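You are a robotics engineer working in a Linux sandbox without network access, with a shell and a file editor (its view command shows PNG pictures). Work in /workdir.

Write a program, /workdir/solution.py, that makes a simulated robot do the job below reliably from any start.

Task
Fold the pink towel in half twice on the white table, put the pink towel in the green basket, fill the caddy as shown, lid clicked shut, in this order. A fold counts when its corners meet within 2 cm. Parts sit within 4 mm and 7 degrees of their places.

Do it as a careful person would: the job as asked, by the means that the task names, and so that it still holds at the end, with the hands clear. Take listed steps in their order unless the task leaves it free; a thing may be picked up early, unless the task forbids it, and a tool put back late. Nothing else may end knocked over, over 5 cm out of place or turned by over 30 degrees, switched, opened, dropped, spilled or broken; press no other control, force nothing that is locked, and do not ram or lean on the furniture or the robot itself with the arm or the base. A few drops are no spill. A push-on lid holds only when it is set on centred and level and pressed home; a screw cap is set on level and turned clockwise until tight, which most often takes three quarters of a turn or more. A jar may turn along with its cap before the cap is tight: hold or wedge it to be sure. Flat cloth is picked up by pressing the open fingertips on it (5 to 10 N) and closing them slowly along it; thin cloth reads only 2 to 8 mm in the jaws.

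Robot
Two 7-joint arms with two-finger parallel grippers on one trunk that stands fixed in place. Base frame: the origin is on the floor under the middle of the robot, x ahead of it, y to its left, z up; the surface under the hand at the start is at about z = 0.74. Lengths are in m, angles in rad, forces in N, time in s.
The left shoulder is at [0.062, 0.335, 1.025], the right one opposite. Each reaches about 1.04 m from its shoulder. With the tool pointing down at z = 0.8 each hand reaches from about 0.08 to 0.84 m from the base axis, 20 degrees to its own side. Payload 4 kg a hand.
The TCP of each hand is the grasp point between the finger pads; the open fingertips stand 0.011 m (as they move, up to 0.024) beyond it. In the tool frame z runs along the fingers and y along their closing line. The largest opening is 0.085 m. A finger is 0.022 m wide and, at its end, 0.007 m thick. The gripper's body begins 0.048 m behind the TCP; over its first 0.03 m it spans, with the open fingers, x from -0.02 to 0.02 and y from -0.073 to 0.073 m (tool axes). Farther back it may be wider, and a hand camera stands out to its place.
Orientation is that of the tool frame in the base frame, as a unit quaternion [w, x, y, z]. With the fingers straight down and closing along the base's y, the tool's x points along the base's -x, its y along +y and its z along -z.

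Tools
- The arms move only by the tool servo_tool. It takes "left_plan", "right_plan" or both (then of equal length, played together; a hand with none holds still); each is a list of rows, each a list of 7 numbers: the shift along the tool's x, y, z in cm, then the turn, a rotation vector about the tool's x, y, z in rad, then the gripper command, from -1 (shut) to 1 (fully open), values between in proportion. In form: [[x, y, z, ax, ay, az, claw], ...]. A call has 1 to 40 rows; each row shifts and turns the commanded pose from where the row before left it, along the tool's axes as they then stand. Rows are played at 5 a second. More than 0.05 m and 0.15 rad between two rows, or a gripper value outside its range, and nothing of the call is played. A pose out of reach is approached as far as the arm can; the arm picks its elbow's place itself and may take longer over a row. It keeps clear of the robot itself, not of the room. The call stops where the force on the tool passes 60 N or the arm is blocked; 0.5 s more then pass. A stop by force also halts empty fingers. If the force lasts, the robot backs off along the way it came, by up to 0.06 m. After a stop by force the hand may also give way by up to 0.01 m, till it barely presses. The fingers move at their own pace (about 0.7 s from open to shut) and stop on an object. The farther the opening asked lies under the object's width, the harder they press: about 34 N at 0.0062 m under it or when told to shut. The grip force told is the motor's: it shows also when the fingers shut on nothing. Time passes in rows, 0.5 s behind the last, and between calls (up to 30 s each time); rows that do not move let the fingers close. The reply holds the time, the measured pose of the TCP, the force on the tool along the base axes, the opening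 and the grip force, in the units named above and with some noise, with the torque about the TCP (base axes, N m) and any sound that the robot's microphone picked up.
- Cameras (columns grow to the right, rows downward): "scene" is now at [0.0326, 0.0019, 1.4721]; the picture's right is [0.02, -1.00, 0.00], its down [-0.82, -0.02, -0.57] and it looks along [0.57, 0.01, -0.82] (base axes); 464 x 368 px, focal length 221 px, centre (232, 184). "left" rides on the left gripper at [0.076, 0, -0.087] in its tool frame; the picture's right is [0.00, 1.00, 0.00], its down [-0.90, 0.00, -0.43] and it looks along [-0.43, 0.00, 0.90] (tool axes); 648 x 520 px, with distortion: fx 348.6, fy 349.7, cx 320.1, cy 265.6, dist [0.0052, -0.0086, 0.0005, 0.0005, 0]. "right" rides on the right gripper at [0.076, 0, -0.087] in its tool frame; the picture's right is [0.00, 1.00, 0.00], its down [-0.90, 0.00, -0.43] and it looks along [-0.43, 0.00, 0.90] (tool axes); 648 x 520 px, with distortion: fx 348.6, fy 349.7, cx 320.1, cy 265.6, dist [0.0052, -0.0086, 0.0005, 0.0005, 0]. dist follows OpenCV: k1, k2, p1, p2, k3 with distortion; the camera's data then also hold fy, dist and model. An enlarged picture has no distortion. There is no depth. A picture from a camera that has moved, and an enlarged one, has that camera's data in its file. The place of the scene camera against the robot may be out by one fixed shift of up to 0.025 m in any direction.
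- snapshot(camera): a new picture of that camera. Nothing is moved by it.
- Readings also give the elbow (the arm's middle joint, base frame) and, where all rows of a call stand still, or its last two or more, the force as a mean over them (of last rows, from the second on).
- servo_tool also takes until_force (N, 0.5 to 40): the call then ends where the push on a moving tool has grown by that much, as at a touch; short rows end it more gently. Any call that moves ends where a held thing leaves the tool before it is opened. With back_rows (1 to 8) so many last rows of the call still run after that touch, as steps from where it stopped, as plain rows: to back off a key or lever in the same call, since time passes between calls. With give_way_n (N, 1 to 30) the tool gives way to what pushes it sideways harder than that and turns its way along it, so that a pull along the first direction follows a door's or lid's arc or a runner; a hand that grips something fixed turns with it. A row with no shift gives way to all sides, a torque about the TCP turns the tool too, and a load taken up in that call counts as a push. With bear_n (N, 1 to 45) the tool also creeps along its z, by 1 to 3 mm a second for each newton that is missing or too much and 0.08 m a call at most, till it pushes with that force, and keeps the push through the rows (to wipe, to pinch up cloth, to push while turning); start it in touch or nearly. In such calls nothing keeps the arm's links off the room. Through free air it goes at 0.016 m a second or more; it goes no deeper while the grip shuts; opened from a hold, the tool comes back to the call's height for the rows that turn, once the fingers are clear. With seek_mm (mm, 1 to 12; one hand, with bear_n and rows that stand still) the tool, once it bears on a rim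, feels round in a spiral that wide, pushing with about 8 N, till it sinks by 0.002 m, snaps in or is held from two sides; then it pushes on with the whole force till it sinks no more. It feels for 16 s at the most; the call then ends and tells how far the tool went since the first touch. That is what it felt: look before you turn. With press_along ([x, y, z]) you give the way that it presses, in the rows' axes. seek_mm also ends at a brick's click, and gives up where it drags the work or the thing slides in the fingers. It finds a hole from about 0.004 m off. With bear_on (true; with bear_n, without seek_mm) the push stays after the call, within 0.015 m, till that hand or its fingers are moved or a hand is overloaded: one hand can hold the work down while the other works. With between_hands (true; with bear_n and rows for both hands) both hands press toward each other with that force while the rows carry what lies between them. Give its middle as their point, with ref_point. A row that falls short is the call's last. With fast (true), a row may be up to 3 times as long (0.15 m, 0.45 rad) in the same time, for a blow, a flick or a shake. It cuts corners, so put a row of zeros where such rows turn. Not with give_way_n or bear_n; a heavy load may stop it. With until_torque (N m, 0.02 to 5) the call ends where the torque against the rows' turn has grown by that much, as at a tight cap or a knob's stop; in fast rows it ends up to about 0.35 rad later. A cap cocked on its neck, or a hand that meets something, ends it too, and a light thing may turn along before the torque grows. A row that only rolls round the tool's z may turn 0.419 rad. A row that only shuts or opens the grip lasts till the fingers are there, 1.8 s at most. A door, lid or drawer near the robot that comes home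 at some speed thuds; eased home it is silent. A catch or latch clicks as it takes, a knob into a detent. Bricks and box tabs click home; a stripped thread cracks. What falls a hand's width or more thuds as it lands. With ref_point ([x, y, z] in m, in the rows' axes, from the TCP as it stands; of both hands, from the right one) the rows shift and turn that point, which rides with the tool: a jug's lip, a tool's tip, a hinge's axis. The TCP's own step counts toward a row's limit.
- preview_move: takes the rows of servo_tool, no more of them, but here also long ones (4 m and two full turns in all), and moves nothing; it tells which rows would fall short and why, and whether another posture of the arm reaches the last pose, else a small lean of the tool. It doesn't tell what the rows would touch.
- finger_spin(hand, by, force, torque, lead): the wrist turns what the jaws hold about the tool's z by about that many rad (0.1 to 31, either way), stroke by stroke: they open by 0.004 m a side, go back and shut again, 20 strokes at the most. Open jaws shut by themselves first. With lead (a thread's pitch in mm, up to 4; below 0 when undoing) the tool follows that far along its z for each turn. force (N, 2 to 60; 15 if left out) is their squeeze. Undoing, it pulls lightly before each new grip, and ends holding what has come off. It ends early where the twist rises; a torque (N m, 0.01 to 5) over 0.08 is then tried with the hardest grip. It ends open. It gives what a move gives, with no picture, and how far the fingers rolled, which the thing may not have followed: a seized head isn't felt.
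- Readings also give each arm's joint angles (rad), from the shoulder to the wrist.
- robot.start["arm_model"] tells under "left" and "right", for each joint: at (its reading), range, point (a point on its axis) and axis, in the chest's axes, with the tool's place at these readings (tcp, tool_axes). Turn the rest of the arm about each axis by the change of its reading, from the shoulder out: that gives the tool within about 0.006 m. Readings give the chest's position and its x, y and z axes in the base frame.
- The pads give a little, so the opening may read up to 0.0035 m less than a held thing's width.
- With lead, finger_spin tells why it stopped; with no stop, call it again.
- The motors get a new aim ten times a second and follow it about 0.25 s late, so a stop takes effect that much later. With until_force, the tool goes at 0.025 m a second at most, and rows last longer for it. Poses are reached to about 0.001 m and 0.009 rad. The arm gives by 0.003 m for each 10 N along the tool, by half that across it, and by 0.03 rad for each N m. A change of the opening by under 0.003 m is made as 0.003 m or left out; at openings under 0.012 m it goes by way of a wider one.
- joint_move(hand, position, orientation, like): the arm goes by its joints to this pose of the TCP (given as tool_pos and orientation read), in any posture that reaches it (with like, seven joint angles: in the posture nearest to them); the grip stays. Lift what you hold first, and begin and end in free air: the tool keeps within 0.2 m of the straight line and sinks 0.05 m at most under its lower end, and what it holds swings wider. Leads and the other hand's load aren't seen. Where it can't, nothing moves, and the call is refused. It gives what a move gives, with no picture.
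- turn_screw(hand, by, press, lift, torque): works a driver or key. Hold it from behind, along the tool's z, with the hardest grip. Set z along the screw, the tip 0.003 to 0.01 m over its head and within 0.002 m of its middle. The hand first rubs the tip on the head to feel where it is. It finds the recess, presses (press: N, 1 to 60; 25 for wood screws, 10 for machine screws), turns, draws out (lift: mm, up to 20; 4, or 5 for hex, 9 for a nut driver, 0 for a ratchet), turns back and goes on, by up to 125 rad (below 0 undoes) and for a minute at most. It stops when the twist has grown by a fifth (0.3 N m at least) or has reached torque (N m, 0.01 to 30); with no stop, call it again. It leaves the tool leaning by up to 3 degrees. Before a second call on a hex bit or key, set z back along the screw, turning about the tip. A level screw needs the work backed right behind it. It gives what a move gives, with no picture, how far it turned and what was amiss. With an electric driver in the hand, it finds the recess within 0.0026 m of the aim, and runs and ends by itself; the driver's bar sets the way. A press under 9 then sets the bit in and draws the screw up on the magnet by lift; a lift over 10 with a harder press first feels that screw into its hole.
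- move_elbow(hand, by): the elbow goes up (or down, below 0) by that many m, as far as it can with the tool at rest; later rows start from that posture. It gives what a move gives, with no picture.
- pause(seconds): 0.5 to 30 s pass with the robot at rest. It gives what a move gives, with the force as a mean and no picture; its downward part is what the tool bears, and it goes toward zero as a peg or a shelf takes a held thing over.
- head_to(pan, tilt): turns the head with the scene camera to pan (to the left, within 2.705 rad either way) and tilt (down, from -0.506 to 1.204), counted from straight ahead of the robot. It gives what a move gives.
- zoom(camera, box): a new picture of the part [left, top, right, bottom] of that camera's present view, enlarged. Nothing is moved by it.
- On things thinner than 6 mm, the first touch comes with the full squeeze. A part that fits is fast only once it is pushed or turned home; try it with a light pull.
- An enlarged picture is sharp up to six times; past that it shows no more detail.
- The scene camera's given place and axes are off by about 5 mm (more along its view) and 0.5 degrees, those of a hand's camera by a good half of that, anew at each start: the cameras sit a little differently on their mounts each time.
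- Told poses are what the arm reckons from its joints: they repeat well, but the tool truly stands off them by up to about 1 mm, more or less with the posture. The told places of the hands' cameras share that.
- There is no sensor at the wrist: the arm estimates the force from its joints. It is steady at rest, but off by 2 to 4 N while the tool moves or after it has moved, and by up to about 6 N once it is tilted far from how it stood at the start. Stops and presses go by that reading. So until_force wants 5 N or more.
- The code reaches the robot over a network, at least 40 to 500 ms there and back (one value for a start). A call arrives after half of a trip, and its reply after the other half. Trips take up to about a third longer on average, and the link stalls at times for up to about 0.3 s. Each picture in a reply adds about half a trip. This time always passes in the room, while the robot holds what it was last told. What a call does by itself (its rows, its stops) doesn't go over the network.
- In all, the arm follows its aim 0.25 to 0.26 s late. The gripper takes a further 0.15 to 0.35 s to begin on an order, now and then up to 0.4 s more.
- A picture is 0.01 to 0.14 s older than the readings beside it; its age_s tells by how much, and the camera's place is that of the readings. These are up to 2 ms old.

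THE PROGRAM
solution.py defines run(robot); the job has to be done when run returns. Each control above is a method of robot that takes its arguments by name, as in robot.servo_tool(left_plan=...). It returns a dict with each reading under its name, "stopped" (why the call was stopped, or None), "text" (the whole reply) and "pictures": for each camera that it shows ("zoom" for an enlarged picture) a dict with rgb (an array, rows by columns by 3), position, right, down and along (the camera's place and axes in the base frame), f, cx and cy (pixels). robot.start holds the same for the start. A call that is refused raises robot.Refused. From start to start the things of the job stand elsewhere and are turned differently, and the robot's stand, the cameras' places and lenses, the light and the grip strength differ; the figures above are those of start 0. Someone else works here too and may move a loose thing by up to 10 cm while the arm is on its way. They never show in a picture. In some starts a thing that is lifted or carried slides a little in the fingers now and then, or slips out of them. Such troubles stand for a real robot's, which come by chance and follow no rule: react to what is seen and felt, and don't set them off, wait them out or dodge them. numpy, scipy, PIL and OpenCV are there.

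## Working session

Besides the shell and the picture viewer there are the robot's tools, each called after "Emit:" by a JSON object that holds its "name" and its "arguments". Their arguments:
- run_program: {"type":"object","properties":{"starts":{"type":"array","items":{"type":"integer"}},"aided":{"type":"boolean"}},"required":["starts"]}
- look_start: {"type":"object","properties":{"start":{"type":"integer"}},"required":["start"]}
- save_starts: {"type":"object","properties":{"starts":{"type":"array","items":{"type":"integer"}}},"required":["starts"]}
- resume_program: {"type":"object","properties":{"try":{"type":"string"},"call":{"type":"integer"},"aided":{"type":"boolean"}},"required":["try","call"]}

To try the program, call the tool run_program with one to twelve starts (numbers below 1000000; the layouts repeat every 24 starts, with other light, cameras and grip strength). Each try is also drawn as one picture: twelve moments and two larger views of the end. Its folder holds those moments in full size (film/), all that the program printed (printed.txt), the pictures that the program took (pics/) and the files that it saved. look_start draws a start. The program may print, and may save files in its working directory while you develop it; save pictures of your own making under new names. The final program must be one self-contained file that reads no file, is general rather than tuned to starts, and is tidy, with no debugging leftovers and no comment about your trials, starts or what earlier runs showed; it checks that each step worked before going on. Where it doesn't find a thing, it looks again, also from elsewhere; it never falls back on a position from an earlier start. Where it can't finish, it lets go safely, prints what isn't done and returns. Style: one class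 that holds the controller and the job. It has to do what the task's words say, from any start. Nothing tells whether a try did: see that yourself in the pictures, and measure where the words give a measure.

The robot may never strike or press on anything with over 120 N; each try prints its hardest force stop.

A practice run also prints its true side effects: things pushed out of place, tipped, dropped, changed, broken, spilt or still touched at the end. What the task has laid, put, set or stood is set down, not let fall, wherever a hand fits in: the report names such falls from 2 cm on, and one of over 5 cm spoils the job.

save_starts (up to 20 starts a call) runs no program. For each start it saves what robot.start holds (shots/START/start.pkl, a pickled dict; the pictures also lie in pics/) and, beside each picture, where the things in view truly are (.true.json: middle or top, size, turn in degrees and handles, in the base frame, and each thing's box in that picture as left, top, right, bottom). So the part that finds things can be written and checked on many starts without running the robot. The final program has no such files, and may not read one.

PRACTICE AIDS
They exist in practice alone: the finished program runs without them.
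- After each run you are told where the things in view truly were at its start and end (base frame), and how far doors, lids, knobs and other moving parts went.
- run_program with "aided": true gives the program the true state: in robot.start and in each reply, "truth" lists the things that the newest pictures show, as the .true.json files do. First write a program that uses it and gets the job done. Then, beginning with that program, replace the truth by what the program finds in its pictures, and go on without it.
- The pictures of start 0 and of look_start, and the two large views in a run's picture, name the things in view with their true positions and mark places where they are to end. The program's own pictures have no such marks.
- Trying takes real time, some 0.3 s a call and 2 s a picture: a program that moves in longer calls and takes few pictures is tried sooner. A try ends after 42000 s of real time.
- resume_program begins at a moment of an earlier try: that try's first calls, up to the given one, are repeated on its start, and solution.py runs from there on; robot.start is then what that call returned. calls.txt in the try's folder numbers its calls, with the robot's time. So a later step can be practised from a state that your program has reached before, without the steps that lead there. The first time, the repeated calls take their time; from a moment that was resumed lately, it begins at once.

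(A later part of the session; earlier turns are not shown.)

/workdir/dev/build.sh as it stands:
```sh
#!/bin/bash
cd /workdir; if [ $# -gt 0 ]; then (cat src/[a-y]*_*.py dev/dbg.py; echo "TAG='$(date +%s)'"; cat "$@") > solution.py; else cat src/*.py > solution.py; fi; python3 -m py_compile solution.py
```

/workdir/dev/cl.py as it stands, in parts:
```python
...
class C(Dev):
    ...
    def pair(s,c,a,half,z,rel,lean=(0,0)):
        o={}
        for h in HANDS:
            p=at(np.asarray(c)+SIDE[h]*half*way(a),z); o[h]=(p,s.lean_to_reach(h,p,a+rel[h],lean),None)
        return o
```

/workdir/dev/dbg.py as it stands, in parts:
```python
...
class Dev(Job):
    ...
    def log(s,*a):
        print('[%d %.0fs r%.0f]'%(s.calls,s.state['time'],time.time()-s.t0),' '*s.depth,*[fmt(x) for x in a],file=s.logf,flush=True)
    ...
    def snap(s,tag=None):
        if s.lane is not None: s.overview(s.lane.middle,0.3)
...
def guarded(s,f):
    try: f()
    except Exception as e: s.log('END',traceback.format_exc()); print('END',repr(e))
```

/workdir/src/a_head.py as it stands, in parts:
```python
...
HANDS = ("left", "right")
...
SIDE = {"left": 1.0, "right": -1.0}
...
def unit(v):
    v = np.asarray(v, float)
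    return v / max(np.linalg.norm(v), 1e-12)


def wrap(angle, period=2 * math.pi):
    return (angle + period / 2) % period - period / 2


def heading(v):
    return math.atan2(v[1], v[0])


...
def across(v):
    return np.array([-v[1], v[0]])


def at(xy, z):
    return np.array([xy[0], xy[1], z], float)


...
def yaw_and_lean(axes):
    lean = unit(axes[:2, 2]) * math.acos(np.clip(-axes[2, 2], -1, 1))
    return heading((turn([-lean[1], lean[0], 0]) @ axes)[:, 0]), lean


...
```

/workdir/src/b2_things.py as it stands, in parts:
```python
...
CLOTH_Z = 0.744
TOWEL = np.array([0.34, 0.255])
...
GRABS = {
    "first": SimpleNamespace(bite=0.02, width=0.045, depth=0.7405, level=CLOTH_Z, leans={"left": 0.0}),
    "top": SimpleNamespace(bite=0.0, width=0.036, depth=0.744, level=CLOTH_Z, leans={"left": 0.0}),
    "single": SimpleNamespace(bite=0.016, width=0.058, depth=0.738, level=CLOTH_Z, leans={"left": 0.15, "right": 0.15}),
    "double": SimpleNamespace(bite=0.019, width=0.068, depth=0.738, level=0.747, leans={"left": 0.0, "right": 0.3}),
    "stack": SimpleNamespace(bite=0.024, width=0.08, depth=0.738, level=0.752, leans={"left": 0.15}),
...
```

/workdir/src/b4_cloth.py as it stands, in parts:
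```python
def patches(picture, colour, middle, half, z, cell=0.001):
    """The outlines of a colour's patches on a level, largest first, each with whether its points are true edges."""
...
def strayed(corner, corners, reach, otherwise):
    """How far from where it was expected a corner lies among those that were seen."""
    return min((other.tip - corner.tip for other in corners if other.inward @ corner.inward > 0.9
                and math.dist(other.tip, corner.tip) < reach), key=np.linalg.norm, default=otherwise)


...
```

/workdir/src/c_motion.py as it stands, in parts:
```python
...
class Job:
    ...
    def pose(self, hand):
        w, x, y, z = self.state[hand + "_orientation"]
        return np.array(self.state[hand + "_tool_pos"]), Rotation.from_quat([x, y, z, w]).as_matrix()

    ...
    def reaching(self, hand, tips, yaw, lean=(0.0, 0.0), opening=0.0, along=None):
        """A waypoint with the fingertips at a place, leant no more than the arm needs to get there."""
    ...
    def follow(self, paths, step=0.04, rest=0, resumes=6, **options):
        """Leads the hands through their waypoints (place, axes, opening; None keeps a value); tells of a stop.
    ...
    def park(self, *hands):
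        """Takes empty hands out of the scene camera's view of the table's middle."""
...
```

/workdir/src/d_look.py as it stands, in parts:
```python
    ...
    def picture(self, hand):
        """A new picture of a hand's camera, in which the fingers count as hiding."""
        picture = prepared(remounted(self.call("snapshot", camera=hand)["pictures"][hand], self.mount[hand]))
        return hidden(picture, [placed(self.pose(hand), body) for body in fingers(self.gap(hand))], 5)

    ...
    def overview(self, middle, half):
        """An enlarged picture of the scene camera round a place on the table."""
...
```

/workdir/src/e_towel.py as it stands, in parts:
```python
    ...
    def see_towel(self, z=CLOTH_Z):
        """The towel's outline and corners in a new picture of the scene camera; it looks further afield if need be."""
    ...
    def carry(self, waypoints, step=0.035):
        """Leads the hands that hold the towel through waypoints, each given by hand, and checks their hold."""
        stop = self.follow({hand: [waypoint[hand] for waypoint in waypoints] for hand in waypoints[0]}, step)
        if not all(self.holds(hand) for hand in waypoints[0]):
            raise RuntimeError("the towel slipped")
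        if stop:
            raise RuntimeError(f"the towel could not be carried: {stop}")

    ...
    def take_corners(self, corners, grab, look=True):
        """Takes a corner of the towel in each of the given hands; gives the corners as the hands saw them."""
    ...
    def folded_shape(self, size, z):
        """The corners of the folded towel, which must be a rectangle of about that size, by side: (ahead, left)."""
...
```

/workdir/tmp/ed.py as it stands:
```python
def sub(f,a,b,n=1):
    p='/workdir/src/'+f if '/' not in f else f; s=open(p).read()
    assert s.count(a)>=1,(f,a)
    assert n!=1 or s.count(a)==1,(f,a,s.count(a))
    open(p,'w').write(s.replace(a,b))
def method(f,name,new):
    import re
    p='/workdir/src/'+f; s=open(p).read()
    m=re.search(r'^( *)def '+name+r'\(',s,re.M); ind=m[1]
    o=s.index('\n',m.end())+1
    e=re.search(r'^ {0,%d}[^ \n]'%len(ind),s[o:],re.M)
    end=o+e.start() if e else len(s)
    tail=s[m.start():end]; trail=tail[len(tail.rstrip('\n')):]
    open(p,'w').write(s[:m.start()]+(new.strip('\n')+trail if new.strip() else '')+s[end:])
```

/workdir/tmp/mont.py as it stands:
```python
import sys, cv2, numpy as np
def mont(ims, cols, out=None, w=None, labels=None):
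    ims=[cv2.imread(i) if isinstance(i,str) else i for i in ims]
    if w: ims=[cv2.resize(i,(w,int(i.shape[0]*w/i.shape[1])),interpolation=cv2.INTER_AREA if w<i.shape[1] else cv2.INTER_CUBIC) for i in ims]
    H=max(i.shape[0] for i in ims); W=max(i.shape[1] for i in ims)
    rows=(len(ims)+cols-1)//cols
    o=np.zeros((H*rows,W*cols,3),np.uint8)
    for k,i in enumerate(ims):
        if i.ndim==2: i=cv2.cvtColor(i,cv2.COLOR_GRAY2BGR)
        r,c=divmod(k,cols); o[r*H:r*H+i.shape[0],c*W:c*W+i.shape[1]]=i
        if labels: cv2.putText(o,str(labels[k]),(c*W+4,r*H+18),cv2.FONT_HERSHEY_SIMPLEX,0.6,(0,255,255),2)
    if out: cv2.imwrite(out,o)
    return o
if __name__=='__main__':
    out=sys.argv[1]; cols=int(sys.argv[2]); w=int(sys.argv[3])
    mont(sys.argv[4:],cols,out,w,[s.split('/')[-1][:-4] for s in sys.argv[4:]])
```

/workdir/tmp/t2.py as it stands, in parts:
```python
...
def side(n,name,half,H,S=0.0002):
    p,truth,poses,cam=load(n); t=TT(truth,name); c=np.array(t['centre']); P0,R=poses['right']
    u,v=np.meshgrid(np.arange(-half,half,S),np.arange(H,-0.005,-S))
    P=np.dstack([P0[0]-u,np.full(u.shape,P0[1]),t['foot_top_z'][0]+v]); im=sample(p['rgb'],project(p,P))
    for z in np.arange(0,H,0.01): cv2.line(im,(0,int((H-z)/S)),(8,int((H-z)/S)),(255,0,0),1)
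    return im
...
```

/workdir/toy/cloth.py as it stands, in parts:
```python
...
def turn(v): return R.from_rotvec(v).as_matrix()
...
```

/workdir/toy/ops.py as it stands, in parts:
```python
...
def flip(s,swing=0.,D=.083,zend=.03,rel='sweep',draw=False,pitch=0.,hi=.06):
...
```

View /workdir/tmp/m.png

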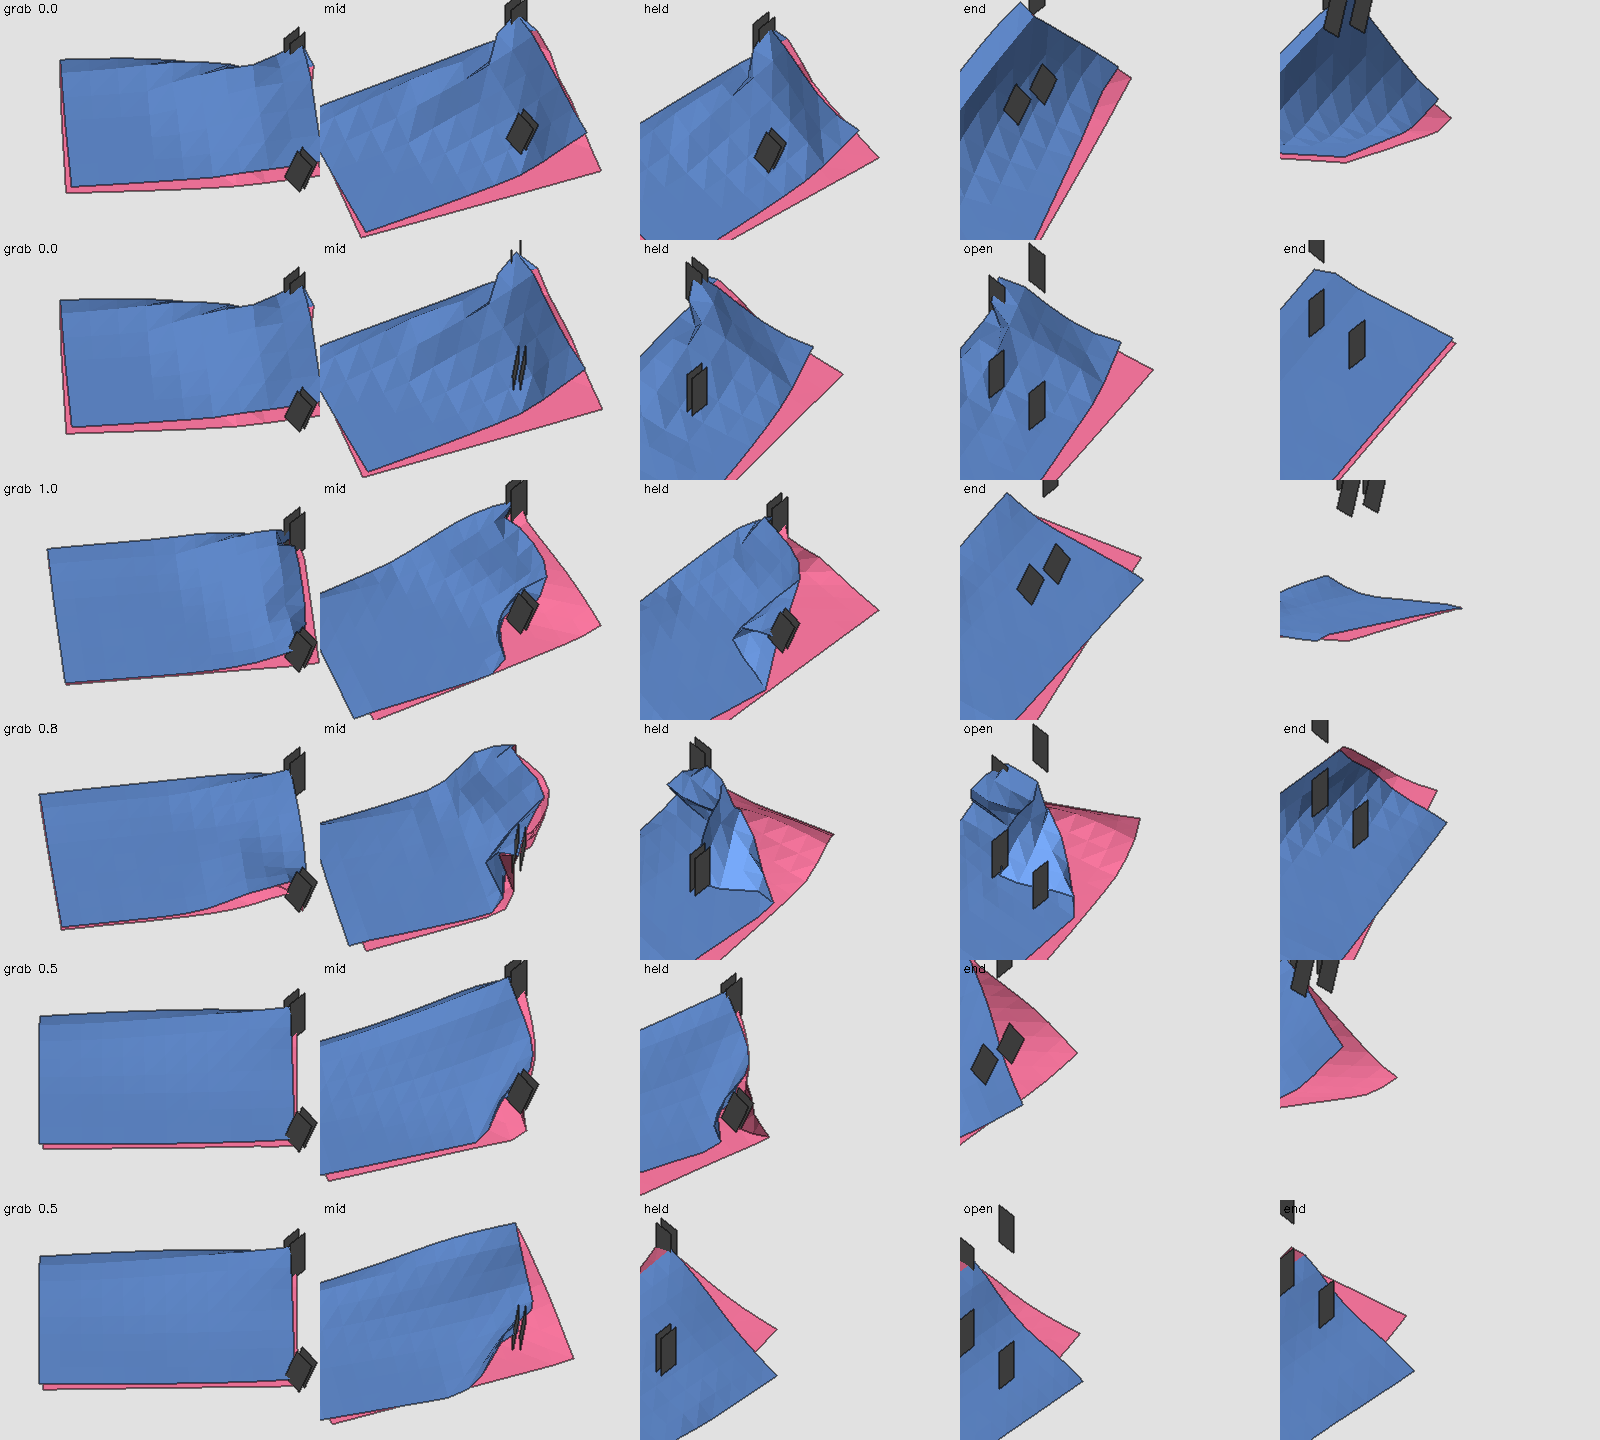

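```bash
cd /workdir
cat tmp/lib.py; sed -n 1,200p src/b1_view.py
```

```text
import sys,glob,pickle,json,os
sys.path.insert(0,'/workdir/tmp')
src=''.join(open(f).read() for f in sorted(glob.glob('/workdir/src/[a-y]*_*.py')))
exec(compile(src,'src','exec'))
np.set_printoptions(precision=4,suppress=True,linewidth=200)
def load(n):
    n=n.rsplit('.',1)[0] if n.endswith(('.png','.pkl')) else n
    c,truth,poses,cam=pickle.load(open(n+'.pkl','rb')); c=dict(c); c['rgb']=np.ascontiguousarray(cv2.imread(n+'.png')[:,:,::-1]); return c,truth,poses,cam
def TT(truth,name):
    for t in truth or []:
        if t['name']==name and ('centre' in t or 'table' in name): return t
def save(n,rgb): cv2.imwrite(n,np.ascontiguousarray(rgb[:,:,::-1]) if rgb.ndim==3 else rgb)
def mont(ims,cols,w=None):
    ims=[np.dstack([i]*3) if i.ndim==2 else i for i in ims]
    if w: ims=[cv2.resize(i,(w,int(i.shape[0]*w/i.shape[1])),interpolation=cv2.INTER_AREA) for i in ims]
    H=max(i.shape[0] for i in ims); W=max(i.shape[1] for i in ims); rows=-(-len(ims)//cols); o=np.zeros((rows*H,cols*W,3),np.uint8)
    for k,i in enumerate(ims): o[k//cols*H:k//cols*H+i.shape[0],k%cols*W:k%cols*W+i.shape[1]]=i
    return o
def label(im,t,y=14,c=(255,255,0)):
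    im=np.ascontiguousarray(im); cv2.putText(im,str(t),(3,y),0,0.5,c,1,cv2.LINE_AA); return im
NAMES={'dish':'blue soap dish','soap':'yellow soap','lid':'soap dish lid','mug':'red tooth mug','tube':'toothpaste tube','comb':'wooden comb','brush':'orange toothbrush'}
_mv={}
def gap_at(n,hand):
    d=n.split('/my/')[0]; k=int(n.split('/my/')[1].split('_')[0])
    if d not in _mv:
        L=[]; f=open(d+'/moves.pkl','rb')
        while True:
            try: L.append(pickle.load(f))
            except EOFError: break
        _mv[d]=L
    return [m for m in _mv[d] if m[0]<k][-1][4][hand+'_opening']
def view(n,mount=None):
    p,truth,poses,cam=load(n); p=prepared(p if mount is None else remounted(p,mount)); p['truth']=truth; p['poses']=poses; p['file']=n
    if cam!='scene': p['gap']=gap_at(n,cam); p=hidden(p,[placed(poses[cam],b) for b in fingers(p['gap'])],5)
    return p
def tpose(truth,key):
    t=TT(truth,NAMES.get(key,'wash caddy'))
    if t is None: return None
    P=standing(t['centre'],t['foot_top_z'][0],math.radians(t['yaw']))
    return (placed(P,[0,0.0025,0]),P[1]) if key=='brush' else P
def draw(p,items):
    im=p['rgb'].copy(); im[p['open']<0.5]=im[p['open']<0.5]//2+np.array([60,0,60],np.uint8)
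    for key,pose in items:
        if pose is None: continue
        if key=='caddy':
            for u,v in project(p,placed(pose,CADDY_EDGES[0])): cv2.circle(im,(int(u*8),int(v*8)),6,(255,0,0),-1,cv2.LINE_AA,3)
        else:
            for pc in PARTS[key].pieces: cv2.polylines(im,[cv2.convexHull((project(p,placed(pose,pc))*8).astype(np.int32))],True,(0,255,255),1,cv2.LINE_AA,3)
    return im
def yaw_of(pose): return heading(pose[1][:,0])
def camera_axes(picture):
    return np.array([picture["right"], picture["down"], picture["along"]], float)


def lens(picture):
    matrix = np.array([[picture["f"], 0, picture["cx"]], [0, picture.get("fy", picture["f"]), picture["cy"]], [0, 0, 1]])
    return matrix, np.array(picture.get("dist", [0.0] * 5), float)


def project(picture, points):
    """Pixels of points of the base frame; what lies behind the camera falls far outside the picture."""
    local = (np.asarray(points, float) - picture["position"]) @ camera_axes(picture).T
    matrix, (k1, k2, p1, p2, k3) = lens(picture)
    x, y = (np.clip(local[..., i] / np.maximum(local[..., 2], 1e-4), -2, 2) for i in (0, 1))
    r2 = x * x + y * y
    radial = 1 + r2 * (k1 + r2 * (k2 + r2 * k3))
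    x, y = (x * radial + 2 * p1 * x * y + p2 * (r2 + 2 * x * x), y * radial + p1 * (r2 + 2 * y * y) + 2 * p2 * x * y)
    pixels = np.stack([x * matrix[0, 0] + matrix[0, 2], y * matrix[1, 1] + matrix[1, 2]], -1)
    pixels[(local[..., 2] < 0.01) | (r2 > 3)] = -1e4
    return pixels


def rays(picture, pixels):
    flat = cv2.undistortPoints(np.asarray(pixels, float).reshape(-1, 1, 2), *lens(picture)).reshape(-1, 2)
    return np.column_stack([flat, np.ones(len(flat))]) @ camera_axes(picture)


def on_plane(picture, pixels, z):
    lines = rays(picture, pixels)
    return picture["position"] + lines * ((z - picture["position"][2]) / np.minimum(lines[:, 2], -1e-3))[:, None]


def sample(image, pixels, outside=0):
    """The image's values at pixels (rows by columns by 2)."""
    pixels = np.asarray(pixels, np.float32)
    return cv2.remap(image, pixels[..., 0], pixels[..., 1], cv2.INTER_LINEAR, borderValue=(outside,) * 3)
```

```bash
cd /workdir && cat > dev/flip.py <<'E'
def K(s): return np.array(s.known['pink towel']['own_corners'])
def name_corners(s):
    c=K(s); o=np.argsort(-c[:,1]); l=sorted(o[:2],key=lambda i:c[i,2]); r=o[2:]
    adj={0:3,3:0,1:2,2:1}; pair={0:1,1:0,2:3,3:2}
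    s.ids=[l[0],l[1],adj[l[1]],adj[l[0]]] if pair[l[0]]==l[1] and 0 else [l[0],l[1],pair[l[1]],pair[l[0]]] if adj[l[0]]==l[1] and 0 else [l[0],l[1],*([adj[l[1]],adj[l[0]]] if pair[l[0]]==l[1] else [pair[l[1]],pair[l[0]]])]
def spread(c): return max(math.dist(a[:2],b[:2]) for a in c for b in c)
def report(s,tag,look=True):
    if look: s.overview(s.lane.middle+[-.03,.02],0.17)
    c=K(s)[s.ids]; s.log('##',tag,'A',c[0],'D C B',*[((x-c[0])*1000).round() for x in c[1:]],'spread %.0f'%(1000*spread(c)))
    return c
def lag(s,picture,line,over,z=0.753):
    """How far the crease is from its line at both ends."""
    found=patches(picture,'pink',line.mean(0),0.16,z)
    points=np.vstack([outline[seen] for outline,seen in found]+[np.zeros((0,2))])
    share=(points-line[0])@(line[1]-line[0])/np.sum((line[1]-line[0])**2); off=(line[0]+share[:,None]*(line[1]-line[0])-points)@over
    k=(share>0.15)&(share<0.85)&(off>-0.03)&(off<0.07)
    if k.sum()<30 or np.ptp(share[k])<0.25: return None
    fit=np.polyfit(share[k],off[k],1)
    s.log('lag',np.polyval(fit,[0,1])*1000,'n',k.sum(),share[k].min(),share[k].max(),'rms',np.std(np.polyval(fit,share[k])-off[k])*1000)
    return np.polyval(fit,[0,1])
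def twist(s,swing=math.pi/2,zend=0.768,zs=0.795,short=0.045,bite=0.019,fwd=0.03,delta=0.0,last=0.02):
    shape = s.folded_shape(TOWEL * [0.5, 1], CLOTH_Z + 0.004)
    s.facing = {"left": math.pi, "right": 0.0}
    s.take_corners({hand: shape[SIDE[hand], -1] for hand in HANDS}, SimpleNamespace(**{**vars(GRABS["double"]),'bite':bite}))
    st = {hand: (s.tips(hand), *yaw_and_lean(s.pose(hand)[1])) for hand in HANDS}
    over = unit(sum(side[1] * corner.tip for side, corner in shape.items()))
    near, far, slid, tw = shape[-1, 1].tip, shape[1, 1].tip, np.zeros(2), 0.0
    more={h:0. for h in HANDS}
    def moved(p): return near+slid+turn([0,0,tw])[:2,:2]@(p-near)
    def W(hand,along,z,share,opening=0.,apart=0.004):
        tips,yaw,lean=st[hand]
        if hand=='right': lean=lean+min(1,2*share)*(-0.3*across(over)-lean)
        return s.reaching(hand,at(moved(tips[:2]+(along+more[hand])*over-apart*SIDE[hand]*across(over)),z),yaw+tw+SIDE[hand]*swing*share,lean,opening)
    s.carry([{h:W(h,a,z,k) for h in HANDS} for a,z,k in ((0.015,.77,0),(.055,.8,.15),(.1,.812,.4))],0.02)
    corners = s.see_towel(CLOTH_Z + 0.004)[1]; report(s,'mid',False)
    slid = strayed(shape[-1, 1], corners, 0.05, -0.025 * over)
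    tw = wrap(heading(far + strayed(shape[1, 1], corners, 0.05, slid / 3) - near - slid) - heading(far - near))
    s.log('slid',slid,'tw',tw)
    line=np.array([moved((shape[k,1].tip+shape[k,-1].tip)/2) for k in (-1,1)])
    end=over@(near-st['right'][0][:2])-0.014-short
    s.carry([{h:W(h,a,z,k) for h in HANDS} for a,z,k in ((end-.03,zs+.012,.85),(end,zs,1))],0.015)
    for i in range(2):
        L=lag(s,s.picture('right'),line,over); report(s,'servo',False)
        if L is None: break
        e=2*(L-delta)-last
        if i==1 and np.abs(e).max()<0.003: break
        more['right']+=np.interp(.08,[0,1],e); more['left']+=np.interp(.92,[0,1],e); s.log('more',more)
        s.carry([{h:W(h,end,zs,1) for h in HANDS}],0.015)
    s.carry([{h:W(h,end+last+0.008,zend,1) for h in HANDS}],0.01)
    lag(s,s.picture('right'),line,over); report(s,'held',False); s.log('tips',s.tips('right'),s.tips('left'))
    end+=last+0.008
    s.follow({h:[W(h,end+.001,zend,1,.016)] for h in HANDS},rest=2)
    s.follow({h:[W(h,end+fwd/2,zend+.005,1,.03),W(h,end+fwd,zend+.025,1,.04),W(h,end+fwd,zend+.1,1,.04,.01)] for h in HANDS},step=0.01)
    lag(s,s.picture('right'),line,over); report(s,'end',False)
E
cat > dev/h9.py <<'E'
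RUN=int(os.getcwd().split('/')[-1].split('_')[0]) if os.getcwd().split('/')[-1][:3].isdigit() else 0
def run(robot):
    s=Dev(robot)
    s.lane=SimpleNamespace(left=.2035,right=-.205,front=.395,middle=np.array([.545,.0335])); s.basket=(np.array([.505,.336]),np.array([.218,.247]),.07); s.scene_shift=np.array([.003,.006])
    V=[dict(),dict(swing=2.2,zend=0.775),dict(bite=0.026)]
    def go():
        s.snap(); name_corners(s); report(s,'fold1'); v=V[(RUN-38)%len(V)]; s.log('##',str(v))
        twist(s,**v); s.park(*HANDS); report(s,'final')
    guarded(s,go)
E
dev/build.sh dev/flip.py dev/h9.py && python3 tmp/names.py
```

```text
undefined set()
unknown attrs set()
unused {'on_plane', 'TAG'} {'work'}
```

Emit:
{"name": "resume_program", "arguments": {"try": "026_start9", "call": 92, "aided": true}}

```text
start 9: the program ran to its end; ended at 276 s after 28 calls; force stops 0; side effects: none; picture: runs/038_start9/film.png
truly, at the start (base frame, m): pink towel middle [0.523, -0.013, 0.76], its own corners [[0.555, -0.006, 0.743], [0.455, 0.068, 0.746], [0.465, -0.153, 0.743], [0.629, -0.038, 0.806]], 37% lying open; white table top [0.78, -0.31, 0.74], turned -90.0 degrees; green basket top [0.505, 0.333, 0.744], turned -86.0 degrees; wash caddy middle [0.641, -0.076, 0.758], turned -145.0 degrees; blue soap dish middle [0.481, -0.28, 0.754], turned -103.0 degrees; yellow soap middle [0.456, -0.39, 0.757], turned -103.0 degrees; red tooth mug middle [0.676, -0.297, 0.788], turned -130.0 degrees; toothpaste tube middle [0.674, -0.391, 0.806], turned -39.0 degrees; wooden comb middle [0.6, -0.425, 0.819], turned -103.0 degrees; orange toothbrush middle [0.649, -0.452, 0.833], turned -103.0 degrees; soap dish lid middle [0.578, -0.294, 0.755],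 turned 168.0 degrees; grey toiletries tray middle [0.561, -0.355, 0.762], turned -103.0 degrees; green basket middle [0.505, 0.333, 0.76], turned -86.0 degrees
truly, at the end (base frame, m): pink towel middle [0.54, 0.067, 0.754], its own corners [[0.448, 0.097, 0.759], [0.444, 0.108, 0.749], [0.444, 0.112, 0.743], [0.512, 0.01, 0.779]], 28% lying open; white table top [0.78, -0.31, 0.74], turned -90.0 degrees; green basket top [0.505, 0.333, 0.744], turned -86.0 degrees; wash caddy middle [0.466, -0.698, 0.758], turned -90.0 degrees; blue soap dish middle [0.481, -0.28, 0.754], turned -103.0 degrees; yellow soap middle [0.456, -0.39, 0.757], turned -103.0 degrees; red tooth mug middle [0.676, -0.297, 0.788], turned -130.0 degrees; toothpaste tube middle [0.674, -0.391, 0.806], turned -39.0 degrees; wooden comb middle [0.6, -0.425, 0.819], turned -103.0 degrees; orange toothbrush middle [0.649, -0.452, 0.833], turned -103.0 degrees; soap dish lid middle [0.578, -0.294, 0.755], turned 168.0 degrees; green basket middle [0.505, 0.333, 0.76], turned -86.0 degrees; grey toiletries tray middle [0.561, -0.355, 0.762], turned -103.0 degrees
```

Emit:
{"name": "resume_program", "arguments": {"try": "026_start9", "call": 92, "aided": true}}

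```text
start 9: the program ran to its end; ended at 276 s after 28 calls; force stops 0; side effects: none; picture: runs/039_start9/film.png
truly, at the start (base frame, m): pink towel middle [0.523, -0.013, 0.76], its own corners [[0.555, -0.006, 0.743], [0.455, 0.068, 0.746], [0.465, -0.153, 0.743], [0.629, -0.038, 0.806]], 37% lying open; white table top [0.78, -0.31, 0.74], turned -90.0 degrees; green basket top [0.505, 0.333, 0.744], turned -86.0 degrees; wash caddy middle [0.641, -0.076, 0.758], turned -145.0 degrees; blue soap dish middle [0.481, -0.28, 0.754], turned -103.0 degrees; yellow soap middle [0.456, -0.39, 0.757], turned -103.0 degrees; red tooth mug middle [0.676, -0.297, 0.788], turned -130.0 degrees; toothpaste tube middle [0.674, -0.391, 0.806], turned -39.0 degrees; wooden comb middle [0.6, -0.425, 0.819], turned -103.0 degrees; orange toothbrush middle [0.649, -0.452, 0.833], turned -103.0 degrees; soap dish lid middle [0.578, -0.294, 0.755], turned 168.0 degrees; grey toiletries tray middle [0.561, -0.355, 0.762], turned -103.0 degrees; green basket middle [0.505, 0.333, 0.76], turned -86.0 degrees
truly, at the end (base frame, m): pink towel middle [0.547, 0.045, 0.756], its own corners [[0.504, -0.027, 0.775], [0.443, 0.106, 0.749], [0.443, 0.11, 0.743], [0.571, -0.054, 0.743]], 35% lying open; white table top [0.78, -0.31, 0.74], turned -90.0 degrees; green basket top [0.505, 0.333, 0.744], turned -86.0 degrees; wash caddy middle [0.466, -0.698, 0.758], turned -90.0 degrees; blue soap dish middle [0.481, -0.28, 0.754], turned -103.0 degrees; yellow soap middle [0.456, -0.39, 0.757], turned -103.0 degrees; red tooth mug middle [0.676, -0.297, 0.788], turned -130.0 degrees; toothpaste tube middle [0.674, -0.391, 0.806], turned -39.0 degrees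; wooden comb middle [0.6, -0.425, 0.819], turned -103.0 degrees; orange toothbrush middle [0.649, -0.452, 0.833], turned -103.0 degrees; soap dish lid middle [0.578, -0.294, 0.755], turned 168.0 degrees; green basket middle [0.505, 0.333, 0.76], turned -86.0 degrees; grey toiletries tray middle [0.561, -0.355, 0.762], turned -103.0 degrees
```

Emit:
{"name": "resume_program", "arguments": {"try": "026_start9", "call": 92, "aided": true}}

```text
start 9: the program ran to its end; ended at 255 s after 17 calls; force stops 0; side effects: hand towel is still touched; picture: runs/040_start9/film.png
truly, at the start (base frame, m): pink towel middle [0.523, -0.013, 0.76], its own corners [[0.555, -0.006, 0.743], [0.455, 0.068, 0.746], [0.465, -0.153, 0.743], [0.629, -0.038, 0.806]], 37% lying open; white table top [0.78, -0.31, 0.74], turned -90.0 degrees; green basket top [0.505, 0.333, 0.744], turned -86.0 degrees; wash caddy middle [0.641, -0.076, 0.758], turned -145.0 degrees; blue soap dish middle [0.481, -0.28, 0.754], turned -103.0 degrees; yellow soap middle [0.456, -0.39, 0.757], turned -103.0 degrees; red tooth mug middle [0.676, -0.297, 0.788], turned -130.0 degrees; toothpaste tube middle [0.674, -0.391, 0.806], turned -39.0 degrees; wooden comb middle [0.6, -0.425, 0.819], turned -103.0 degrees; orange toothbrush middle [0.649, -0.452, 0.833], turned -103.0 degrees; soap dish lid middle [0.578, -0.294, 0.755], turned 168.0 degrees; grey toiletries tray middle [0.561, -0.355, 0.762], turned -103.0 degrees; green basket middle [0.505, 0.333, 0.76], turned -86.0 degrees
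truly, at the end (base frame, m): pink towel middle [0.556, -0.007, 0.761], its own corners [[0.535, -0.134, 0.743], [0.476, 0.104, 0.749], [0.477, 0.105, 0.743], [0.501, -0.055, 0.743]], 38% lying open; green basket top [0.505, 0.333, 0.744], turned -86.0 degrees; wash caddy middle [0.466, -0.698, 0.758], turned -90.0 degrees; blue soap dish middle [0.481, -0.28, 0.754], turned -103.0 degrees; soap dish lid middle [0.578, -0.294, 0.755], turned 168.0 degrees; wash caddy leaflet middle [0.92, -0.036, 0.873], turned -88.0 degrees; green basket middle [0.505, 0.333, 0.76], turned -86.0 degrees; grey toiletries tray middle [0.561, -0.355, 0.762], turned -103.0 degrees
END RuntimeError('the towel slipped')
```

```bash
cd /workdir; for r in 038 039 040; do grep '##\|slid\|!!\| > \|lag\|more\|tips\|END' runs/${r}_start9/log.txt | cut -c1-150; done; python3 tmp/mont.py tmp/m.png 5 320 $(for r in 038 039 040; do ls runs/${r}_start9/my/*.png | tail -5; done)
```

```text
[3 225s r4]  ## fold1 A [0.454 0.147 0.743] D C B [0 -6 8] [14 -249 12] [21 -258 0] spread 259
[3 225s r4]  ## {}
[14 251s r170]  ## mid A [0.443 0.116 0.743] D C B [0 -2 6] [21 -108 95] [25 -106 64] spread 110
[14 251s r170]  slid [-0.0112 -0.0316] tw 0.1343
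[16 254s r211]  lag [-8.173 -14.13] n 115 0.1505 0.8477 rms 1.705
[16 254s r211]  ## servo A [0.443 0.116 0.743] D C B [0 -2 6] [23 -44 79] [30 -40 48] spread 50
[16 254s r211]  more {left:-0.04731 right:-0.0373}
[18 255s r230]  lag [7.364 5.11] n 114 0.1532 0.8435 rms 1.148
[18 255s r230]  ## servo A [0.443 0.116 0.743] D C B [0 -2 6] [28 -81 80] [35 -76 48] spread 86
[18 255s r230]  more {left:-0.05673 right:-0.04293}
[21 258s r273]  lag [7.71 0.4183] n 114 0.1544 0.8469 rms 0.9274
[21 258s r273]  ## held A [0.443 0.116 0.743] D C B [0 -2 6] [22 -59 52] [30 -55 20] spread 63
[21 258s r273]  tips [0.4848 0.0488 0.7683] [0.6004 0.0539 0.7688]
[24 263s r346]  lag [19.18 -10.09] n 112 0.1545 0.8491 rms 1.581
[24 263s r346]  ## end A [0.444 0.112 0.743] D C B [0 -4 6] [4 -15 16] [68 -102 36] spread 123
[28 275s r387]  ## final A [0.444 0.112 0.743] D C B [0 -4 6] [4 -15 16] [68 -102 36] spread 123
[3 225s r5]  ## fold1 A [0.454 0.147 0.743] D C B [0 -6 8] [14 -249 12] [21 -258 0] spread 259
[3 225s r5]  ## {'swing': 2.2, 'zend': 0.775}
[14 247s r136]  ## mid A [0.443 0.116 0.743] D C B [0 -3 6] [23 -107 93] [25 -103 65] spread 109
[14 247s r136]  slid [-0.0114 -0.0316] tw 0.1273
[16 250s r159]  lag [-10.63 -11.81] n 115 0.1511 0.8447 rms 1.301
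[16 250s r159]  ## servo A [0.443 0.116 0.743] D C B [0 -3 6] [32 -44 84] [40 -39 52] spread 56
[16 250s r159]  more {left:-0.04343 right:-0.04145}
[18 252s r173]  lag [5.406 5.727] n 116 0.151 0.8471 rms 0.7894
[18 252s r173]  ## servo A [0.443 0.116 0.743] D C B [0 -3 6] [35 -88 81] [42 -83 51] spread 95
[18 252s r173]  more {left:-0.05203 right:-0.05058}
[21 255s r197]  lag [4.125 3.956] n 115 0.1543 0.8446 rms 1.481
[21 255s r197]  ## held A [0.443 0.117 0.743] D C B [0 -3 6] [30 -71 59] [37 -67 28] spread 77
[21 255s r197]  tips [0.4834 0.0409 0.7753] [0.598 0.0574 0.7751]
[24 260s r221]  lag [50.03 28.98] n 52 0.1544 0.8481 rms 8.464
[24 260s r221]  ## end A [0.443 0.11 0.743] D C B [0 -4 6] [61 -137 32] [128 -164 0] spread 208
[28 275s r247]  ## final A [0.443 0.11 0.743] D C B [0 -4 6] [61 -137 32] [128 -164 0] spread 208
[3 225s r4]  ## fold1 A [0.454 0.147 0.743] D C B [0 -6 8] [14 -249 12] [21 -258 0] spread 259
[3 225s r4]  ## {'bite': 0.026}
[14 249s r199]  ## mid A [0.456 0.124 0.743] D C B [-1 -1 6] [6 -111 85] [14 -112 66] spread 113
[14 249s r199]  slid [0.002 -0.0231] tw -0.0002038
[16 252s r255]  lag [-4.626 -52.16] n 63 0.1536 0.5283 rms 0.5836
[16 252s r255]  ## servo A [0.455 0.124 0.743] D C B [0 -1 6] [27 -47 76] [25 -41 52] spread 54
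[16 252s r255]  more {left:-0.1167 right:-0.03686}
[17 255s r303]   > servo_tool stopped in row 8 (right hand): the held thing left the tool; the commanded pose is now the measured one
[17 255s r303]  !! carry RuntimeError('the towel slipped')
[17 255s r303]  END Traceback (most recent call last):
```

View /workdir/tmp/m.png

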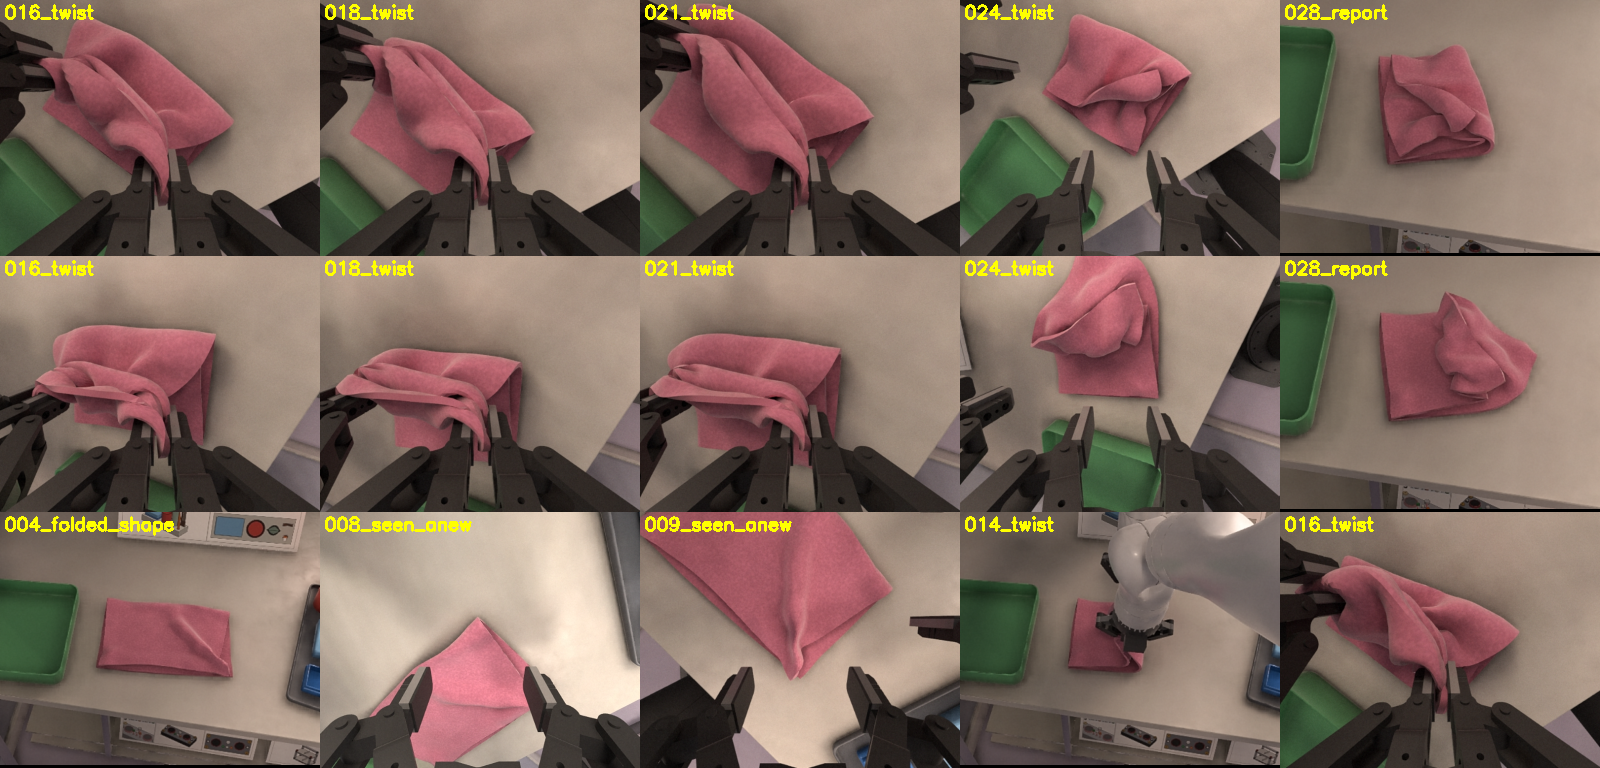

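```bash
cd /workdir && python3 - <<'E'
exec(open('tmp/ed.py').read())
sub('dev/flip.py',"delta=0.0,last=0.02","delta=-0.008,last=0.024")
sub('dev/flip.py',"e=2*(L-delta)-last","e=np.clip(2.2*(L-delta),-.02,.02)")
sub('dev/flip.py',"if i==1 and np.abs(e).max()<0.003: break","if np.abs(e).max()<0.004: break")
sub('dev/flip.py',"last+0.008","last",2)
sub('dev/flip.py',"zend=0.768","zend=0.764")
sub('dev/h9.py',"V=[dict(),dict(swing=2.2,zend=0.775),dict(bite=0.026)]","V=[dict(),dict(swing=0.8,delta=-0.01,fwd=0.045)]")
sub('dev/h9.py',"RUN-38","RUN-41")
E
dev/build.sh dev/flip.py dev/h9.py && python3 tmp/names.py
cat > tmp/fl.sh <<'E'
#!/bin/bash
cd /workdir; for r in "$@"; do grep '##\|slid\|!!\| > \|lag\|more\|END' runs/${r}_start*/log.txt | sed -E 's/^.*r[0-9]+\] +//' | grep -v 'fold1\|## mid\|## servo' | cut -c1-130; done; python3 tmp/mont.py tmp/m.png 4 360 $(for r in "$@"; do ls runs/${r}_start*/my/*.png | tail -4; done)
E
chmod +x tmp/fl.sh
```

```text
undefined set()
unknown attrs set()
unused {'TAG', 'on_plane'} {'work'}
```

Emit:
{"name": "resume_program", "arguments": {"try": "026_start9", "call": 92, "aided": true}}

```text
start 9: the program ran to its end; ended at 277 s after 28 calls; force stops 0; side effects: none; picture: runs/041_start9/film.png
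truly, at the start (base frame, m): pink towel middle [0.523, -0.013, 0.76], its own corners [[0.555, -0.006, 0.743], [0.455, 0.068, 0.746], [0.465, -0.153, 0.743], [0.629, -0.038, 0.806]], 37% lying open; white table top [0.78, -0.31, 0.74], turned -90.0 degrees; green basket top [0.505, 0.333, 0.744], turned -86.0 degrees; wash caddy middle [0.641, -0.076, 0.758], turned -145.0 degrees; blue soap dish middle [0.481, -0.28, 0.754], turned -103.0 degrees; yellow soap middle [0.456, -0.39, 0.757], turned -103.0 degrees; red tooth mug middle [0.676, -0.297, 0.788], turned -130.0 degrees; toothpaste tube middle [0.674, -0.391, 0.806], turned -39.0 degrees; wooden comb middle [0.6, -0.425, 0.819], turned -103.0 degrees; orange toothbrush middle [0.649, -0.452, 0.833], turned -103.0 degrees; soap dish lid middle [0.578, -0.294, 0.755], turned 168.0 degrees; grey toiletries tray middle [0.561, -0.355, 0.762], turned -103.0 degrees; green basket middle [0.505, 0.333, 0.76], turned -86.0 degrees
truly, at the end (base frame, m): pink towel middle [0.531, 0.079, 0.756], its own corners [[0.48, 0.151, 0.764], [0.432, 0.105, 0.749], [0.433, 0.108, 0.743], [0.453, 0.093, 0.785]], 26% lying open; white table top [0.78, -0.31, 0.74], turned -90.0 degrees; green basket top [0.505, 0.333, 0.744], turned -86.0 degrees; wash caddy middle [0.466, -0.698, 0.758], turned -90.0 degrees; blue soap dish middle [0.481, -0.28, 0.754], turned -103.0 degrees; yellow soap middle [0.456, -0.39, 0.757], turned -103.0 degrees; red tooth mug middle [0.676, -0.297, 0.788], turned -130.0 degrees; toothpaste tube middle [0.674, -0.391, 0.806], turned -39.0 degrees; wooden comb middle [0.6, -0.425, 0.819], turned -103.0 degrees; orange toothbrush middle [0.649, -0.452, 0.833], turned -103.0 degrees; soap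 dish lid middle [0.578, -0.294, 0.755], turned 168.0 degrees; green basket middle [0.505, 0.333, 0.76], turned -86.0 degrees; grey toiletries tray middle [0.561, -0.355, 0.762], turned -103.0 degrees
```

Emit:
{"name": "resume_program", "arguments": {"try": "026_start9", "call": 92, "aided": true}}

```text
start 9: the program ran to its end; ended at 271 s after 28 calls; force stops 0; side effects: none; picture: runs/042_start9/film.png
truly, at the start (base frame, m): pink towel middle [0.523, -0.013, 0.76], its own corners [[0.555, -0.006, 0.743], [0.455, 0.068, 0.746], [0.465, -0.153, 0.743], [0.629, -0.038, 0.806]], 37% lying open; white table top [0.78, -0.31, 0.74], turned -90.0 degrees; green basket top [0.505, 0.333, 0.744], turned -86.0 degrees; wash caddy middle [0.641, -0.076, 0.758], turned -145.0 degrees; blue soap dish middle [0.481, -0.28, 0.754], turned -103.0 degrees; yellow soap middle [0.456, -0.39, 0.757], turned -103.0 degrees; red tooth mug middle [0.676, -0.297, 0.788], turned -130.0 degrees; toothpaste tube middle [0.674, -0.391, 0.806], turned -39.0 degrees; wooden comb middle [0.6, -0.425, 0.819], turned -103.0 degrees; orange toothbrush middle [0.649, -0.452, 0.833], turned -103.0 degrees; soap dish lid middle [0.578, -0.294, 0.755], turned 168.0 degrees; grey toiletries tray middle [0.561, -0.355, 0.762], turned -103.0 degrees; green basket middle [0.505, 0.333, 0.76], turned -86.0 degrees
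truly, at the end (base frame, m): pink towel middle [0.529, 0.099, 0.753], its own corners [[0.438, 0.15, 0.746], [0.435, 0.113, 0.749], [0.436, 0.116, 0.743], [0.438, 0.131, 0.758]], 29% lying open; white table top [0.78, -0.31, 0.74], turned -90.0 degrees; green basket top [0.505, 0.333, 0.744], turned -86.0 degrees; wash caddy middle [0.466, -0.698, 0.758], turned -90.0 degrees; blue soap dish middle [0.481, -0.28, 0.754], turned -103.0 degrees; yellow soap middle [0.456, -0.39, 0.757], turned -103.0 degrees; red tooth mug middle [0.676, -0.297, 0.788], turned -130.0 degrees; toothpaste tube middle [0.674, -0.391, 0.806], turned -39.0 degrees; wooden comb middle [0.6, -0.425, 0.819], turned -103.0 degrees; orange toothbrush middle [0.649, -0.452, 0.833], turned -103.0 degrees; soap dish lid middle [0.578, -0.294, 0.755], turned 168.0 degrees; green basket middle [0.505, 0.333, 0.76], turned -86.0 degrees; grey toiletries tray middle [0.561, -0.355, 0.762], turned -103.0 degrees
```

```bash
cd /workdir; tmp/fl.sh 041 042
```

```text
## {}
slid [-0.0085 -0.0306] tw 0.1055
lag [-2.404 -21.06] n 114 0.1555 0.8474 rms 2.405
more {left:-0.01742 right:0.009727}
lag [-11.27 -17.93] n 115 0.1535 0.8445 rms 1.279
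more {left:-0.03639 right:0.001503}
lag [-17.18 -10.69] n 73 0.1555 0.5868 rms 0.57
## held A [0.445 0.117 0.743] D C B [-1 -2 6] [26 -28 54] [22 -15 18] spread 38
lag [-1.582 -30.25] n 113 0.1535 0.8483 rms 1.452
## end A [0.433 0.108 0.743] D C B [-1 -3 6] [47 43 21] [20 -15 42] spread 66
## final A [0.433 0.108 0.743] D C B [-1 -3 6] [47 43 21] [20 -15 42] spread 66
## {'swing': 0.8, 'delta': -0.01, 'fwd': 0.045}
slid [-0.0092 -0.0295] tw 0.1162
lag [-8.344 -16.26] n 115 0.1514 0.8457 rms 1.77
more {left:-0.01238 right:0.00225}
lag [-9.362 -13.03] n 116 0.1514 0.8495 rms 1.545
more {left:-0.0184 right:0.003007}
lag [-18.89 -20.19] n 107 0.1528 0.7952 rms 1.109
## held A [0.441 0.119 0.743] D C B [0 -2 6] [15 -28 48] [20 -27 17] spread 34
lag [-11.42 -37.59] n 86 0.1545 0.6824 rms 0.4255
## end A [0.436 0.116 0.743] D C B [-1 -3 6] [2 34 3] [2 15 15] spread 37
## final A [0.436 0.116 0.743] D C B [-1 -3 6] [2 34 3] [2 15 15] spread 37
```

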